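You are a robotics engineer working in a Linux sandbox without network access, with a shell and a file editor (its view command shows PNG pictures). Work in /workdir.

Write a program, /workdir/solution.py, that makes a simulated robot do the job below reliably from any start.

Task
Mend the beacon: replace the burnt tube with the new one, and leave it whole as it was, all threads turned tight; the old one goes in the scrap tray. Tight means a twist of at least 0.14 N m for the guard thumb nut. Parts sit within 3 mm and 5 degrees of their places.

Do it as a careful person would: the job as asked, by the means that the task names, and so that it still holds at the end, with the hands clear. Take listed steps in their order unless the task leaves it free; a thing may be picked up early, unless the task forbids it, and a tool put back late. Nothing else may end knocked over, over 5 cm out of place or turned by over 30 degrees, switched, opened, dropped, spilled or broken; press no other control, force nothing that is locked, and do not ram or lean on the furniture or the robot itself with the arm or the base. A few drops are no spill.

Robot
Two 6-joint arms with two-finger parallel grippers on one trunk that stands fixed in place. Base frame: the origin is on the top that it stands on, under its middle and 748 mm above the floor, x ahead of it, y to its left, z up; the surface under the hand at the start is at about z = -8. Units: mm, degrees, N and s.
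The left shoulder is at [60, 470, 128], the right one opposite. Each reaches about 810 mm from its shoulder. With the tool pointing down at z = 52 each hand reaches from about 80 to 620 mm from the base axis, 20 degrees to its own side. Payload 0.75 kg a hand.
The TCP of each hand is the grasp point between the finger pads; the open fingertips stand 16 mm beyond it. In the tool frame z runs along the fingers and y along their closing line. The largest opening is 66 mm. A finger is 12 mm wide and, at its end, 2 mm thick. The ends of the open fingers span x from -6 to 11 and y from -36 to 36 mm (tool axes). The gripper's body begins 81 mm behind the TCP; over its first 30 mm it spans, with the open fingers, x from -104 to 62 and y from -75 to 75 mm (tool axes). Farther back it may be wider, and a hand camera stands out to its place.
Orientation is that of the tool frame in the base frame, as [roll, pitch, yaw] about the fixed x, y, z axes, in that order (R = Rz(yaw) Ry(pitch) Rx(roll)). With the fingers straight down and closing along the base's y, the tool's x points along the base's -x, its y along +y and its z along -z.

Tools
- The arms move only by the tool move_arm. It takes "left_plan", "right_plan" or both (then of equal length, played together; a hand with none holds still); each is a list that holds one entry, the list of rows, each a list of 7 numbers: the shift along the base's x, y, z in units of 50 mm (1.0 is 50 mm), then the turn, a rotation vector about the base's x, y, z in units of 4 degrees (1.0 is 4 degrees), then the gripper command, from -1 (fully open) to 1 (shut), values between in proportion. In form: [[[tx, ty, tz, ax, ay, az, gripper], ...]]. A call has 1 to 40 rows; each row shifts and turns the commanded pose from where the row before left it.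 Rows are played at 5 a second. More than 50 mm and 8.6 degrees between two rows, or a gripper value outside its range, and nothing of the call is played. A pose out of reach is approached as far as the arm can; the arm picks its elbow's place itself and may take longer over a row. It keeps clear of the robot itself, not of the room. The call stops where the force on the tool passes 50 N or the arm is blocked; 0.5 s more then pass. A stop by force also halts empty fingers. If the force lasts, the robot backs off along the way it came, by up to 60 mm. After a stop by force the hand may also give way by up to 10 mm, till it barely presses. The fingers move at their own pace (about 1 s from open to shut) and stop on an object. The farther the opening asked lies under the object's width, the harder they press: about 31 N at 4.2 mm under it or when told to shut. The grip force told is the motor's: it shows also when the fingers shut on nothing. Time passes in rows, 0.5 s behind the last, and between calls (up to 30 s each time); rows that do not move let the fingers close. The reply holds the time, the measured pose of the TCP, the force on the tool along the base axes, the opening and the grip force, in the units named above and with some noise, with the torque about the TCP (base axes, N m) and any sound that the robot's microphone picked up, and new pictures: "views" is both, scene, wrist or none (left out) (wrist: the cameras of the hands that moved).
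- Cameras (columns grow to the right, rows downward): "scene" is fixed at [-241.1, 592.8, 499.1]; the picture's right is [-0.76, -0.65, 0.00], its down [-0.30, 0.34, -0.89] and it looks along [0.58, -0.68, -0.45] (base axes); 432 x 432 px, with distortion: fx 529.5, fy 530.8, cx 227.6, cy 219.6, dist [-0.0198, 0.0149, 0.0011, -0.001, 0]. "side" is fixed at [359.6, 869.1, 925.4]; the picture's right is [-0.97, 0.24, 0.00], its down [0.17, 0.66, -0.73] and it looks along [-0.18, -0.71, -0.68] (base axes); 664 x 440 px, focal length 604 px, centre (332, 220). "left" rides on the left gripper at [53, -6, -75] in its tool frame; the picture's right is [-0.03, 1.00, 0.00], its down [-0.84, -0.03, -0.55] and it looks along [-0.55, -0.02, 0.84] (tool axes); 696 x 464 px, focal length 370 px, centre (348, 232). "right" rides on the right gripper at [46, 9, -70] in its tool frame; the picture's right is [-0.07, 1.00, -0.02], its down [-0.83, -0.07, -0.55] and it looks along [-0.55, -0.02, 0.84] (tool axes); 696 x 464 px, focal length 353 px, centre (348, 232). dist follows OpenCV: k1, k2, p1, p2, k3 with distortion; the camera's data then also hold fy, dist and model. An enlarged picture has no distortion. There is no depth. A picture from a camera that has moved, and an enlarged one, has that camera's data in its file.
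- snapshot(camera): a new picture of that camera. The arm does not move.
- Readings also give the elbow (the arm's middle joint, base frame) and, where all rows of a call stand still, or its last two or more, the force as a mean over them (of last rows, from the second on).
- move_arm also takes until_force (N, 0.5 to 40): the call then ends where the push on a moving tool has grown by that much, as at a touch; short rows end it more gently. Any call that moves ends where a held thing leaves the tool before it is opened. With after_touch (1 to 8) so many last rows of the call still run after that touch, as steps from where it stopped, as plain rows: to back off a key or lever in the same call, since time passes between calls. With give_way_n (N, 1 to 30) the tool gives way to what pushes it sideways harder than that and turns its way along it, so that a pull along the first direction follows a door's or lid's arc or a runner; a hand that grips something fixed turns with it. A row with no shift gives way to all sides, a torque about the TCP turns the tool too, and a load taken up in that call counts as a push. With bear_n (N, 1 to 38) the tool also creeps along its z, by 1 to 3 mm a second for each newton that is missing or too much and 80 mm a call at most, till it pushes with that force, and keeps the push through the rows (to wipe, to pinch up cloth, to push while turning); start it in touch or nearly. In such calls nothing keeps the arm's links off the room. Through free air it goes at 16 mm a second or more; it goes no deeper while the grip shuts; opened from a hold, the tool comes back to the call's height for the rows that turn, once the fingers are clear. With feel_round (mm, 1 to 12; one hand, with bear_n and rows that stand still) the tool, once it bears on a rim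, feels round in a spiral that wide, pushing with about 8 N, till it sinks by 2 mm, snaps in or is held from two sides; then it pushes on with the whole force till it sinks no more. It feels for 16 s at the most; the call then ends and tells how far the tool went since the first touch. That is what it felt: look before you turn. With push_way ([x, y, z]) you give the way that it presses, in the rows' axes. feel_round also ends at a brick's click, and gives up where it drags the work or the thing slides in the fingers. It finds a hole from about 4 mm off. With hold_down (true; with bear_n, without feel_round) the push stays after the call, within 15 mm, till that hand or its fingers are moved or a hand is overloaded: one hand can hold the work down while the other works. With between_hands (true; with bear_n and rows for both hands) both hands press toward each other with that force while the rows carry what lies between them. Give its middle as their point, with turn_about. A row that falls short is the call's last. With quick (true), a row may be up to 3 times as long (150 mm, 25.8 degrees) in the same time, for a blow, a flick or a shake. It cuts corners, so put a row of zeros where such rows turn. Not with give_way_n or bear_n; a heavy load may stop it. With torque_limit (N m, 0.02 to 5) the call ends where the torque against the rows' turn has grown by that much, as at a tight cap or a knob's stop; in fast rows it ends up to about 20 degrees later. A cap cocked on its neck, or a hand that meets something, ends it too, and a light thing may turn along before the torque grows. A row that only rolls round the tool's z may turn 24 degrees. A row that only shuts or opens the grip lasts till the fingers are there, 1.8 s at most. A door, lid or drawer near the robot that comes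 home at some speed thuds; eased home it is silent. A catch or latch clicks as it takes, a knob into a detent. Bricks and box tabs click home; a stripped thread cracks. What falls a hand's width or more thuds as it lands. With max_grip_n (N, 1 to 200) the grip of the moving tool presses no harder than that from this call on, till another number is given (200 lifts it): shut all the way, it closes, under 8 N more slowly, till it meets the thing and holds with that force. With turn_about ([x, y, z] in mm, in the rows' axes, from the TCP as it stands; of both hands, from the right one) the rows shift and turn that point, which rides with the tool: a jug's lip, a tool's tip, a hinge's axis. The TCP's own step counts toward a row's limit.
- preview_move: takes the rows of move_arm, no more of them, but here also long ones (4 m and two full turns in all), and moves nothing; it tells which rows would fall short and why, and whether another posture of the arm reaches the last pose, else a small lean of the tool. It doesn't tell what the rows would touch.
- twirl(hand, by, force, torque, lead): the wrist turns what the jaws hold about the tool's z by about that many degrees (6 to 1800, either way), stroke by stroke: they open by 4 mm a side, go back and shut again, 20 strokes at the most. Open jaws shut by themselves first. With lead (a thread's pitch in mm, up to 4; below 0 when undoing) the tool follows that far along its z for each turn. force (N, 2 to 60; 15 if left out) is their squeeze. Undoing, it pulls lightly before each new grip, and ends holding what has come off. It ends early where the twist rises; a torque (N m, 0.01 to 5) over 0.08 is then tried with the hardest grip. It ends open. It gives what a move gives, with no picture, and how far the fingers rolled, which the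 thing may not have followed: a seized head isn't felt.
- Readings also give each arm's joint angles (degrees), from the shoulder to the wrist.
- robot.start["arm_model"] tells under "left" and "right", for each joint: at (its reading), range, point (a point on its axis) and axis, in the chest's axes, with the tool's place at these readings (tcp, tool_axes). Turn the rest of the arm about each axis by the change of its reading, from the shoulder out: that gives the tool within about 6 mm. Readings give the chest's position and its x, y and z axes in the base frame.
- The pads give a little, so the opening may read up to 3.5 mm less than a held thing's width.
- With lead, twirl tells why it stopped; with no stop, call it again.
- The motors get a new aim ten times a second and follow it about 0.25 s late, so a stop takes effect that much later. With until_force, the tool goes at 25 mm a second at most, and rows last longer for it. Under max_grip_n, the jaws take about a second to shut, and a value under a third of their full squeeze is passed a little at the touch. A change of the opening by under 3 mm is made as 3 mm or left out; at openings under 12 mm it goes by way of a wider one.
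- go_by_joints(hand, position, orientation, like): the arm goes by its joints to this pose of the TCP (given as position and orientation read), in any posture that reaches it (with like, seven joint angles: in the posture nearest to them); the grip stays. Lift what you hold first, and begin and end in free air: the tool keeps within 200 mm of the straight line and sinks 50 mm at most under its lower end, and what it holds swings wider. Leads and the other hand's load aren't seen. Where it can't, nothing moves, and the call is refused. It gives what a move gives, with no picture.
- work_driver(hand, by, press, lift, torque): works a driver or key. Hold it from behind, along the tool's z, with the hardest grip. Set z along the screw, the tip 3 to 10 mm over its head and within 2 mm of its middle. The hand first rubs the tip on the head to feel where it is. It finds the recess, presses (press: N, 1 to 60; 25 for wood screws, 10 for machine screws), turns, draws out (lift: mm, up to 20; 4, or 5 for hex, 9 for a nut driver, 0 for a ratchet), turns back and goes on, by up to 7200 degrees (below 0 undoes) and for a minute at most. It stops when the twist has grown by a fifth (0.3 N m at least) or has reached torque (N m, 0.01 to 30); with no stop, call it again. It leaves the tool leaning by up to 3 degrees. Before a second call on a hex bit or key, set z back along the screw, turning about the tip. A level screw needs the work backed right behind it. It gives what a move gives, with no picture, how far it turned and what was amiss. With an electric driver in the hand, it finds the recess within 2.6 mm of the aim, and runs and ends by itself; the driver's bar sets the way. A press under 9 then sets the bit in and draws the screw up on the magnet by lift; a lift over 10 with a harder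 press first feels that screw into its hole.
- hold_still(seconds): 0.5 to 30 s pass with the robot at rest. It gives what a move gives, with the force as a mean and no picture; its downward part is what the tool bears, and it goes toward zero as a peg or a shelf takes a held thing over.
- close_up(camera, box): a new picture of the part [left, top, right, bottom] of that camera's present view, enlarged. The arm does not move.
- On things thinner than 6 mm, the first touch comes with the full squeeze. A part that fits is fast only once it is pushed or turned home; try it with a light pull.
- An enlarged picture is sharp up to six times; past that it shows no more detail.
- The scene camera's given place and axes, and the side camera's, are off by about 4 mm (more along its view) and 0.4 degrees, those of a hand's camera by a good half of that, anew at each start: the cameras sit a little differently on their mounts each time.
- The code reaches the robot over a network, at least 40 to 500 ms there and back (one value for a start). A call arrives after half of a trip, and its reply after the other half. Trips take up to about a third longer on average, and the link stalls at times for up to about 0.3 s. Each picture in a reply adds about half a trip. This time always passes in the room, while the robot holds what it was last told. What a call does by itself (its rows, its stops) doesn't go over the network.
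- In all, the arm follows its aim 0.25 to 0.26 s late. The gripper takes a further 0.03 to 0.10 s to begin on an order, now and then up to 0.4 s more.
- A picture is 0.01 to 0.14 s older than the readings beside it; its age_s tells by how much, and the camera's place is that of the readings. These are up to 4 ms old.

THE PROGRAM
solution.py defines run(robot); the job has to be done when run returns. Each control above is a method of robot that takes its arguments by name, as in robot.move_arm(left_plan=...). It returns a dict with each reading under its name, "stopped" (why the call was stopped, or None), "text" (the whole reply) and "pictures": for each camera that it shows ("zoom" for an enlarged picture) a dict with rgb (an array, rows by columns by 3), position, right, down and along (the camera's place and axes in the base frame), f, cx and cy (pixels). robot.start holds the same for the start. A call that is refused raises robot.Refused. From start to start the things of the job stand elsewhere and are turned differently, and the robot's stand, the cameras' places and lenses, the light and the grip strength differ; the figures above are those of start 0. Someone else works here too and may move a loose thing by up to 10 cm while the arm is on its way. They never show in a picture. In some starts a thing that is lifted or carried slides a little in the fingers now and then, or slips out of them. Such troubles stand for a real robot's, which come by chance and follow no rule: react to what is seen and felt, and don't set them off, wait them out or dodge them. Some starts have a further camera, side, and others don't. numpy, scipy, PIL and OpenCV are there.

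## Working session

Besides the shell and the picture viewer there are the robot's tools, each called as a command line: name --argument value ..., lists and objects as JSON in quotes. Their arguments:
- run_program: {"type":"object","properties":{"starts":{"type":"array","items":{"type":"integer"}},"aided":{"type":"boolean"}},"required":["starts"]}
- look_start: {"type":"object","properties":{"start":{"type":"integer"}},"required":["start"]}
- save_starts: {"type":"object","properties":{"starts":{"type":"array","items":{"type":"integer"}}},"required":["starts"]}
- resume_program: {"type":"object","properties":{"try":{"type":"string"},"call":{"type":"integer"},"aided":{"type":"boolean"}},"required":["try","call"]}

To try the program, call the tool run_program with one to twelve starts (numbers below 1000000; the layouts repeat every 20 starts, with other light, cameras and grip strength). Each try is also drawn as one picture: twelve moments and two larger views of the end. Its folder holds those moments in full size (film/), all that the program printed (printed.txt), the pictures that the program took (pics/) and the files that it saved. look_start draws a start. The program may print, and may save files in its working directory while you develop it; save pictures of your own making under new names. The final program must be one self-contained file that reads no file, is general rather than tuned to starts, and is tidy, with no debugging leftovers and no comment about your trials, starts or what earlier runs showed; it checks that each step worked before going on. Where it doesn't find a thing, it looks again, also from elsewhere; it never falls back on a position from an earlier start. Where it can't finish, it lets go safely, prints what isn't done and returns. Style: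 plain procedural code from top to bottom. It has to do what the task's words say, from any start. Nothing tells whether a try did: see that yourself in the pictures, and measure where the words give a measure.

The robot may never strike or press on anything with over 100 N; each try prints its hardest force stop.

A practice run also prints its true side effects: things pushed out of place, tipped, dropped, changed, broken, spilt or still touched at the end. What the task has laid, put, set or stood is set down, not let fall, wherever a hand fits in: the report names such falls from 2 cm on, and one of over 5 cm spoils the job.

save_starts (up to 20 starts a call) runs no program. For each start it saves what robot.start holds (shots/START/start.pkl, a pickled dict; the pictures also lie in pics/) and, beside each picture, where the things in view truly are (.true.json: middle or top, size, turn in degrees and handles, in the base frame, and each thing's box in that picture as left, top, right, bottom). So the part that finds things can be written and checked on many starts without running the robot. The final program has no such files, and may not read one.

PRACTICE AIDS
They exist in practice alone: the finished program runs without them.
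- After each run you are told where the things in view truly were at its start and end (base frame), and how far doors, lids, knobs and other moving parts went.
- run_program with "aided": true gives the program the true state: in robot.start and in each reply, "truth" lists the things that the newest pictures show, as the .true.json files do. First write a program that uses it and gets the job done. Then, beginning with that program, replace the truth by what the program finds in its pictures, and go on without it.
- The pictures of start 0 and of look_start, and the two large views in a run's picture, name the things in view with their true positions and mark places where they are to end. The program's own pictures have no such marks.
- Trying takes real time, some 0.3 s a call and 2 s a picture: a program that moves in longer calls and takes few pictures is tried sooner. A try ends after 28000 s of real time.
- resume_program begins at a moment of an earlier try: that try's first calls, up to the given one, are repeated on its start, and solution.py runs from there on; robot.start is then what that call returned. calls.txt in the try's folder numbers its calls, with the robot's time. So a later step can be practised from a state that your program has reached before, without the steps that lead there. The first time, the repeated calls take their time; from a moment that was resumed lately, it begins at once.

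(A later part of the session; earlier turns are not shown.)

run_program --starts '[20,21,22,23,24,25,34,36,27,30,35,38]' --aided true

```text
start 20: the program ran to its end; ended at 1868 s after 1009 calls; force stops 0; side effects: none; picture: runs/036_start20/film.png
truly, at the start (base frame, mm): 
truly, at the end (base frame, mm):

start 21: the program ran to its end; ended at 1543 s after 1025 calls; force stops 0; side effects: none; picture: runs/036_start21/film.png
truly, at the start (base frame, mm): beacon base middle [228.0, -30.0, 27.0], turned -59.0 degrees; new tube middle [273.0, 100.0, 14.0], turned -36.0 degrees; amber dome middle [228.0, -30.0, 69.0], turned -59.0 degrees; wire guard middle [228.0, -30.0, 82.0], turned -59.0 degrees; guard thumb nut middle [199.0, 20.0, 46.0], turned -59.0 degrees; guard thumb nut middle [258.0, -80.0, 46.0], turned -59.0 degrees; scrap top [277.0, -273.0, 3.0], turned -95.0 degrees; scrap tray middle [277.0, -273.0, 16.0], turned -95.0 degrees; leaflet middle [478.0, 108.0, 141.0], turned -92.0 degrees; alarm clock middle [495.0, -515.0, 72.0], turned -116.0 degrees; spare tube holder middle [266.0, 338.0, 9.0], turned -55.0 degrees
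truly, at the end (base frame, mm): beacon base middle [226.0, -31.0, 27.0], turned -65.0 degrees; new tube middle [226.0, -31.0, 52.0], turned -65.0 degrees; reflector ring middle [227.0, -31.0, 43.0], turned -64.0 degrees; clear inner lens middle [226.0, -32.0, 62.0], turned -65.0 degrees; amber dome middle [227.0, -31.0, 69.0], turned -71.0 degrees; wire guard middle [226.0, -31.0, 82.0], turned -64.0 degrees; guard thumb nut middle [201.0, 22.0, 46.0], turned 43.0 degrees; guard thumb nut middle [251.0, -83.0, 46.0], turned -21.0 degrees; burnt tube middle [275.0, -264.0, 30.0], turned 117.0 degrees; scrap top [277.0, -272.0, 3.0], turned -95.0 degrees; scrap tray middle [277.0, -272.0, 16.0], turned -95.0 degrees; spare tube holder middle [266.0, 338.0, 9.0], turned -55.0 degrees; fuse bin middle [444.0, 512.0, 64.0], turned -108.0 degrees; alarm clock middle [495.0, -515.0, 72.0], turned -116.0 degrees; leaflet middle [478.0, 108.0, 141.0], turned -92.0 degrees

start 22: the program ran to its end; ended at 1642 s after 1057 calls; force stops 0; side effects: none; picture: runs/036_start22/film.png
truly, at the start (base frame, mm): beacon base middle [157.0, 206.0, 25.0], turned -96.0 degrees; new tube middle [432.0, 437.0, 13.0], turned -145.0 degrees; amber dome middle [157.0, 206.0, 67.0], turned -96.0 degrees; wire guard middle [157.0, 206.0, 80.0], turned -96.0 degrees; guard thumb nut middle [163.0, 263.0, 46.0], turned 36.0 degrees; guard thumb nut middle [152.0, 148.0, 46.0], turned 144.0 degrees; scrap top [406.0, -192.0, 2.0], turned -71.0 degrees; alarm clock middle [652.0, -440.0, 75.0], turned -127.0 degrees; spare tube holder middle [334.0, 418.0, 7.0], turned -121.0 degrees; scrap tray middle [406.0, -192.0, 17.0], turned -71.0 degrees; fuse bin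 middle [490.0, 631.0, 65.0], turned -90.0 degrees; leaflet middle [521.0, 130.0, 134.0], turned -86.0 degrees
truly, at the end (base frame, mm): beacon base middle [156.0, 206.0, 25.0], turned -96.0 degrees; new tube middle [156.0, 206.0, 50.0], turned -96.0 degrees; amber dome middle [156.0, 206.0, 67.0], turned -95.0 degrees; wire guard middle [155.0, 206.0, 80.0], turned -95.0 degrees; guard thumb nut middle [162.0, 264.0, 45.0], turned 4.0 degrees; guard thumb nut middle [150.0, 149.0, 45.0], turned 166.0 degrees; burnt tube middle [412.0, -203.0, 17.0], turned -177.0 degrees; scrap top [406.0, -192.0, 2.0], turned -71.0 degrees; spare tube holder middle [334.0, 418.0, 7.0], turned -121.0 degrees; scrap tray middle [406.0, -192.0, 17.0], turned -71.0 degrees; leaflet middle [521.0, 130.0, 134.0], turned -86.0 degrees; fuse bin middle [490.0, 631.0, 65.0], turned -90.0 degrees; alarm clock middle [652.0, -440.0, 75.0], turned -127.0 degrees

start 23: the program ran to its end; ended at 1637 s after 1154 calls; force stops 1, the hardest at 50 N; side effects: none; picture: runs/036_start23/film.png
truly, at the start (base frame, mm): beacon base middle [241.0, 7.0, 22.0], turned -76.0 degrees; new tube middle [164.0, 276.0, 9.0], turned -135.0 degrees; amber dome middle [241.0, 6.0, 66.0], turned -76.0 degrees; wire guard middle [241.0, 7.0, 79.0], turned -76.0 degrees; guard thumb nut middle [226.0, 65.0, 44.0], turned 96.0 degrees; guard thumb nut middle [255.0, -51.0, 44.0], turned -10.0 degrees; scrap top [284.0, -259.0, -2.0], turned -95.0 degrees; leaflet middle [469.0, 81.0, 121.0], turned -99.0 degrees; scrap tray middle [284.0, -259.0, 13.0], turned -95.0 degrees; spare tube holder middle [304.0, 351.0, 33.0], turned -93.0 degrees; alarm clock middle [431.0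, -556.0, 73.0], turned -159.0 degrees
truly, at the end (base frame, mm): beacon base middle [282.0, 41.0, 22.0], turned -115.0 degrees; new tube middle [282.0, 41.0, 48.0], turned -115.0 degrees; amber dome middle [282.0, 40.0, 66.0], turned -112.0 degrees; wire guard middle [283.0, 40.0, 79.0], turned -115.0 degrees; guard thumb nut middle [308.0, 95.0, 43.0], turned -38.0 degrees; guard thumb nut middle [257.0, -13.0, 43.0], turned -65.0 degrees; burnt tube middle [287.0, -248.0, 25.0], turned 58.0 degrees; scrap top [284.0, -258.0, -2.0], turned -95.0 degrees; spare tube holder middle [304.0, 351.0, 33.0], turned -93.0 degrees; scrap tray middle [284.0, -258.0, 13.0], turned -95.0 degrees; alarm clock middle [431.0, -556.0, 73.0], turned -159.0 degrees; fuse bin middle [537.0, 514.0, 54.0], turned -95.0 degrees; leaflet middle [469.0, 81.0, 121.0], turned -99.0 degrees

start 24: the program ran to its end; ended at 2193 s after 1362 calls; force stops 0; side effects: none; picture: runs/036_start24/film.png
truly, at the start (base frame, mm): beacon base middle [151.0, 179.0, 25.0], turned -29.0 degrees; new tube middle [265.0, 234.0, 12.0], turned -110.0 degrees; amber dome middle [151.0, 179.0, 68.0], turned -29.0 degrees; wire guard middle [151.0, 179.0, 81.0], turned -29.0 degrees; guard thumb nut middle [100.0, 207.0, 46.0], turned -173.0 degrees; guard thumb nut middle [202.0, 150.0, 46.0], turned 95.0 degrees; scrap top [354.0, -195.0, 1.0], turned -94.0 degrees; fuse bin middle [355.0, 619.0, 58.0], turned -77.0 degrees; spare tube holder middle [247.0, 396.0, 7.0], turned -123.0 degrees; alarm clock middle [662.0, -427.0, 71.0], turned -59.0 degrees; scrap tray middle [354.0, -195.0, 15.0], turned -94.0 degrees; leaflet middle [463.0, 181.0, 126.0], turned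 -75.0 degrees
truly, at the end (base frame, mm): beacon base middle [158.0, 174.0, 25.0], turned -29.0 degrees; new tube middle [158.0, 174.0, 50.0], turned -29.0 degrees; amber dome middle [158.0, 175.0, 68.0], turned -29.0 degrees; wire guard middle [158.0, 175.0, 81.0], turned -29.0 degrees; guard thumb nut middle [106.0, 202.0, 45.0], turned -44.0 degrees; guard thumb nut middle [209.0, 146.0, 45.0], turned 34.0 degrees; burnt tube middle [344.0, -210.0, 17.0], turned 146.0 degrees; scrap top [355.0, -195.0, 1.0], turned -94.0 degrees; spare tube holder middle [247.0, 396.0, 7.0], turned -123.0 degrees; scrap tray middle [355.0, -195.0, 15.0], turned -94.0 degrees; leaflet middle [468.0, 175.0, 126.0], turned -76.0 degrees; fuse bin middle [355.0, 619.0, 58.0], turned -77.0 degrees

start 25: the program ran to its end; ended at 1707 s after 1041 calls; force stops 0; side effects: none; picture: runs/036_start25/film.png
truly, at the start (base frame, mm): beacon base middle [249.0, 62.0, 20.0], turned -127.0 degrees; new tube middle [403.0, 134.0, 8.0], turned -33.0 degrees; amber dome middle [249.0, 61.0, 64.0], turned -128.0 degrees; wire guard middle [249.0, 61.0, 77.0], turned -127.0 degrees; guard thumb nut middle [286.0, 109.0, 42.0], turned 128.0 degrees; guard thumb nut middle [213.0, 15.0, 42.0], turned 9.0 degrees; scrap top [362.0, -290.0, -4.0], turned -95.0 degrees; spare tube holder middle [392.0, 253.0, 2.0], turned -88.0 degrees; scrap tray middle [362.0, -290.0, 10.0], turned -95.0 degrees; leaflet middle [577.0, 49.0, 117.0], turned -87.0 degrees; fuse bin middle [573.0, 527.0, 60.0], turned -80.0 degrees
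truly, at the end (base frame, mm): beacon base middle [248.0, 63.0, 20.0], turned -125.0 degrees; new tube middle [248.0, 63.0, 46.0], turned -125.0 degrees; amber dome middle [248.0, 62.0, 64.0], turned -127.0 degrees; wire guard middle [248.0, 63.0, 77.0], turned -126.0 degrees; guard thumb nut middle [282.0, 111.0, 41.0], turned 50.0 degrees; guard thumb nut middle [213.0, 15.0, 41.0], turned 178.0 degrees; burnt tube middle [365.0, -287.0, 23.0], turned -55.0 degrees; scrap top [362.0, -290.0, -4.0], turned -95.0 degrees; scrap tray middle [362.0, -290.0, 10.0], turned -95.0 degrees; spare tube holder middle [392.0, 253.0, 2.0], turned -88.0 degrees; fuse bin middle [573.0, 527.0, 60.0], turned -80.0 degrees

start 34: the program ran to its end; ended at 1787 s after 1147 calls; force stops 0; side effects: none; picture: runs/036_start34/film.png
truly, at the start (base frame, mm): beacon base middle [298.0, 183.0, 24.0], turned -96.0 degrees; new tube middle [369.0, -48.0, 11.0], turned -76.0 degrees; amber dome middle [298.0, 183.0, 69.0], turned -95.0 degrees; wire guard middle [298.0, 183.0, 83.0], turned -96.0 degrees; guard thumb nut middle [305.0, 244.0, 47.0], turned 127.0 degrees; guard thumb nut middle [291.0, 121.0, 45.0], turned -96.0 degrees; scrap top [305.0, -173.0, -2.0], turned -64.0 degrees; spare tube holder middle [478.0, 242.0, 5.0], turned -123.0 degrees; alarm clock middle [546.0, -604.0, 67.0], turned -112.0 degrees; scrap tray middle [305.0, -173.0, 11.0], turned -64.0 degrees
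truly, at the end (base frame, mm): beacon base middle [300.0, 183.0, 24.0], turned -95.0 degrees; new tube middle [300.0, 183.0, 50.0], turned -95.0 degrees; amber dome middle [301.0, 182.0, 69.0], turned -96.0 degrees; wire guard middle [301.0, 183.0, 83.0], turned -95.0 degrees; guard thumb nut middle [305.0, 244.0, 45.0], turned -102.0 degrees; guard thumb nut middle [295.0, 122.0, 45.0], turned -138.0 degrees; burnt tube middle [311.0, -175.0, 15.0], turned -173.0 degrees; scrap top [305.0, -173.0, -2.0], turned -64.0 degrees; scrap tray middle [305.0, -173.0, 11.0], turned -64.0 degrees; spare tube holder middle [478.0, 242.0, 5.0], turned -123.0 degrees; leaflet middle [576.0, -124.0, 125.0], turned -103.0 degrees; fuse bin middle [613.0, 464.0, 56.0], turned -91.0 degrees; alarm clock middle [546.0, -604.0, 67.0], turned -112.0 degrees

start 36: the program ran to its end; ended at 1586 s after 1088 calls; force stops 0; side effects: none; picture: runs/036_start36/film.png
truly, at the start (base frame, mm): beacon base middle [218.0, 113.0, 24.0], turned -48.0 degrees; new tube middle [120.0, 226.0, 12.0], turned -102.0 degrees; amber dome middle [218.0, 113.0, 67.0], turned -48.0 degrees; wire guard middle [218.0, 113.0, 80.0], turned -48.0 degrees; guard thumb nut middle [179.0, 156.0, 45.0], turned -37.0 degrees; guard thumb nut middle [258.0, 70.0, 46.0], turned 98.0 degrees; scrap top [345.0, -169.0, 1.0], turned -81.0 degrees; leaflet middle [470.0, 123.0, 132.0], turned -76.0 degrees; scrap tray middle [345.0, -169.0, 14.0], turned -81.0 degrees; spare tube holder middle [234.0, 424.0, 6.0], turned -100.0 degrees; fuse bin middle [336.0, 659.0, 63.0], turned -128.0 degrees
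truly, at the end (base frame, mm): beacon base middle [227.0, 127.0, 24.0], turned -51.0 degrees; new tube middle [227.0, 127.0, 49.0], turned -51.0 degrees; amber dome middle [227.0, 127.0, 67.0], turned -50.0 degrees; wire guard middle [228.0, 127.0, 80.0], turned -51.0 degrees; guard thumb nut middle [190.0, 172.0, 44.0], turned 114.0 degrees; guard thumb nut middle [264.0, 82.0, 44.0], turned 176.0 degrees; burnt tube middle [347.0, -164.0, 27.0], turned 82.0 degrees; scrap top [345.0, -168.0, 1.0], turned -81.0 degrees; spare tube holder middle [234.0, 424.0, 6.0], turned -100.0 degrees; scrap tray middle [345.0, -168.0, 14.0], turned -81.0 degrees; leaflet middle [470.0, 123.0, 132.0], turned -76.0 degrees; fuse bin middle [336.0, 659.0, 63.0], turned -128.0 degrees; alarm clock middle [629.0, -299.0, 70.0], turned -49.0 degrees

start 27: the program ran to its end; ended at 1757 s after 1077 calls; force stops 0; side effects: none; picture: runs/036_start27/film.png
truly, at the start (base frame, mm): beacon base middle [150.0, 6.0, 24.0], turned -89.0 degrees; new tube middle [207.0, 337.0, 11.0], turned 157.0 degrees; amber dome middle [150.0, 6.0, 66.0], turned -89.0 degrees; wire guard middle [150.0, 6.0, 80.0], turned -89.0 degrees; guard thumb nut middle [149.0, 64.0, 44.0], turned -89.0 degrees; guard thumb nut middle [150.0, -53.0, 44.0], turned 51.0 degrees; scrap top [259.0, -253.0, 0.0], turned -105.0 degrees; leaflet middle [471.0, 152.0, 135.0], turned -96.0 degrees; scrap tray middle [259.0, -253.0, 13.0], turned -105.0 degrees; spare tube holder middle [312.0, 406.0, 34.0], turned 140.0 degrees; alarm clock middle [483.0, -537.0, 67.0], turned -127.0 degrees
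truly, at the end (base frame, mm): beacon base middle [143.0, 16.0, 24.0], turned -86.0 degrees; new tube middle [143.0, 16.0, 49.0], turned -86.0 degrees; amber dome middle [144.0, 15.0, 66.0], turned -143.0 degrees; wire guard middle [143.0, 16.0, 80.0], turned -86.0 degrees; guard thumb nut middle [138.0, 74.0, 44.0], turned -97.0 degrees; guard thumb nut middle [147.0, -43.0, 44.0], turned 129.0 degrees; burnt tube middle [264.0, -275.0, 15.0], turned -33.0 degrees; scrap top [259.0, -253.0, 0.0], turned -105.0 degrees; spare tube holder middle [312.0, 406.0, 34.0], turned 140.0 degrees; scrap tray middle [259.0, -253.0, 13.0], turned -105.0 degrees; leaflet middle [471.0, 152.0, 135.0], turned -96.0 degrees; alarm clock middle [483.0, -537.0, 67.0], turned -127.0 degrees; fuse bin middle [477.0, 583.0, 63.0], turned -102.0 degrees

start 30: the program ran to its end; ended at 741 s after 435 calls; force stops 0; side effects: none; picture: runs/036_start30/film.png
truly, at the start (base frame, mm): beacon base middle [287.0, 93.0, 27.0], turned -120.0 degrees; new tube middle [290.0, 226.0, 14.0], turned -38.0 degrees; amber dome middle [286.0, 92.0, 73.0], turned -120.0 degrees; wire guard middle [287.0, 93.0, 87.0], turned -120.0 degrees; guard thumb nut middle [318.0, 147.0, 49.0], turned -120.0 degrees; guard thumb nut middle [255.0, 40.0, 50.0], turned -166.0 degrees; scrap top [229.0, -145.0, 2.0], turned -171.0 degrees; spare tube holder middle [380.0, 284.0, 8.0], turned -45.0 degrees; leaflet middle [512.0, -22.0, 139.0], turned -107.0 degrees; scrap tray middle [229.0, -145.0, 14.0], turned -171.0 degrees; fuse bin middle [634.0, 415.0, 61.0], turned -82.0 degrees
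truly, at the end (base frame, mm): beacon base middle [282.0, 97.0, 27.0], turned -120.0 degrees; new tube middle [102.0, 109.0, 30.0], turned 16.0 degrees; reflector ring middle [283.0, 97.0, 45.0], turned -120.0 degrees; amber dome middle [267.0, 297.0, 37.0], turned -120.0 degrees; wire guard middle [192.0, 221.0, 46.0], turned -61.0 degrees; guard thumb nut middle [344.0, 208.0, 5.0], turned -153.0 degrees; guard thumb nut middle [177.0, 130.0, 5.0], turned -91.0 degrees; burnt tube middle [282.0, 97.0, 54.0], turned -120.0 degrees; scrap top [229.0, -145.0, 2.0], turned -171.0 degrees; spare tube holder middle [380.0, 284.0, 8.0], turned -45.0 degrees; alarm clock middle [426.0, -568.0, 76.0], turned -172.0 degrees; scrap tray middle [229.0, -145.0, 14.0], turned -171.0 degrees; fuse bin middle [634.0, 415.0, 61.0], turned -82.0 degrees; leaflet middle [512.0, -22.0, 139.0], turned -107.0 degrees
Stopped: the lens did not come off. Not done: take off the lens; take off the ring; put the burnt tube in the tray; put on the new tube; put on the ring; put on the lens; put on the dome; put on the guard; turn the first nut tight; turn the second nut tight

start 35: the program ran to its end; ended at 1722 s after 1180 calls; force stops 0; side effects: none; picture: runs/036_start35/film.png
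truly, at the start (base frame, mm): beacon base middle [161.0, 46.0, 24.0], turned -65.0 degrees; new tube middle [27.0, 242.0, 11.0], turned -118.0 degrees; amber dome middle [160.0, 47.0, 68.0], turned -65.0 degrees; wire guard middle [160.0, 47.0, 81.0], turned -65.0 degrees; guard thumb nut middle [135.0, 100.0, 46.0], turned -108.0 degrees; guard thumb nut middle [186.0, -8.0, 45.0], turned 107.0 degrees; scrap top [186.0, -234.0, 0.0], turned -89.0 degrees; leaflet middle [380.0, -4.0, 131.0], turned -91.0 degrees; spare tube holder middle [267.0, 336.0, 35.0], turned -23.0 degrees; scrap tray middle [186.0, -234.0, 15.0], turned -89.0 degrees; alarm clock middle [384.0, -496.0, 77.0], turned -122.0 degrees; fuse bin middle [402.0, 544.0, 62.0], turned -93.0 degrees
truly, at the end (base frame, mm): beacon base middle [160.0, 65.0, 24.0], turned -73.0 degrees; new tube middle [160.0, 65.0, 50.0], turned -73.0 degrees; amber dome middle [160.0, 64.0, 68.0], turned -71.0 degrees; wire guard middle [160.0, 65.0, 81.0], turned -73.0 degrees; guard thumb nut middle [142.0, 122.0, 45.0], turned 105.0 degrees; guard thumb nut middle [178.0, 8.0, 45.0], turned -125.0 degrees; burnt tube middle [191.0, -234.0, 28.0], turned 71.0 degrees; scrap top [186.0, -234.0, 0.0], turned -89.0 degrees; spare tube holder middle [267.0, 336.0, 35.0], turned -23.0 degrees; alarm clock middle [384.0, -496.0, 77.0], turned -122.0 degrees; fuse bin middle [402.0, 544.0, 62.0], turned -93.0 degrees; scrap tray middle [186.0, -234.0, 15.0], turned -89.0 degrees; leaflet middle [389.0, -3.0, 131.0], turned -93.0 degrees

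start 38: the program ran to its end; ended at 2071 s after 1111 calls; force stops 0; side effects: none; picture: runs/036_start38/film.png
truly, at the start (base frame, mm): beacon base middle [208.0, 59.0, 23.0], turned -45.0 degrees; new tube middle [401.0, 42.0, 11.0], turned -44.0 degrees; amber dome middle [208.0, 59.0, 65.0], turned -45.0 degrees; wire guard middle [208.0, 59.0, 78.0], turned -45.0 degrees; guard thumb nut middle [168.0, 100.0, 43.0], turned -45.0 degrees; guard thumb nut middle [249.0, 18.0, 43.0], turned -45.0 degrees; scrap top [318.0, -140.0, 0.0], turned -84.0 degrees; spare tube holder middle [309.0, 200.0, 33.0], turned -18.0 degrees; scrap tray middle [318.0, -140.0, 14.0], turned -84.0 degrees; leaflet middle [579.0, -47.0, 135.0], turned -90.0 degrees; fuse bin middle [543.0, 412.0, 62.0], turned -87.0 degrees
truly, at the end (base frame, mm): beacon base middle [211.0, 57.0, 23.0], turned -47.0 degrees; new tube middle [211.0, 57.0, 48.0], turned -47.0 degrees; amber dome middle [210.0, 58.0, 65.0], turned -47.0 degrees; wire guard middle [211.0, 58.0, 78.0], turned -47.0 degrees; guard thumb nut middle [172.0, 99.0, 43.0], turned 113.0 degrees; guard thumb nut middle [250.0, 15.0, 43.0], turned 72.0 degrees; burnt tube middle [320.0, -128.0, 26.0], turned 54.0 degrees; scrap top [318.0, -139.0, 0.0], turned -84.0 degrees; spare tube holder middle [309.0, 200.0, 33.0], turned -18.0 degrees; fuse bin middle [543.0, 412.0, 62.0], turned -87.0 degrees; scrap tray middle [318.0, -139.0, 14.0], turned -84.0 degrees
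```

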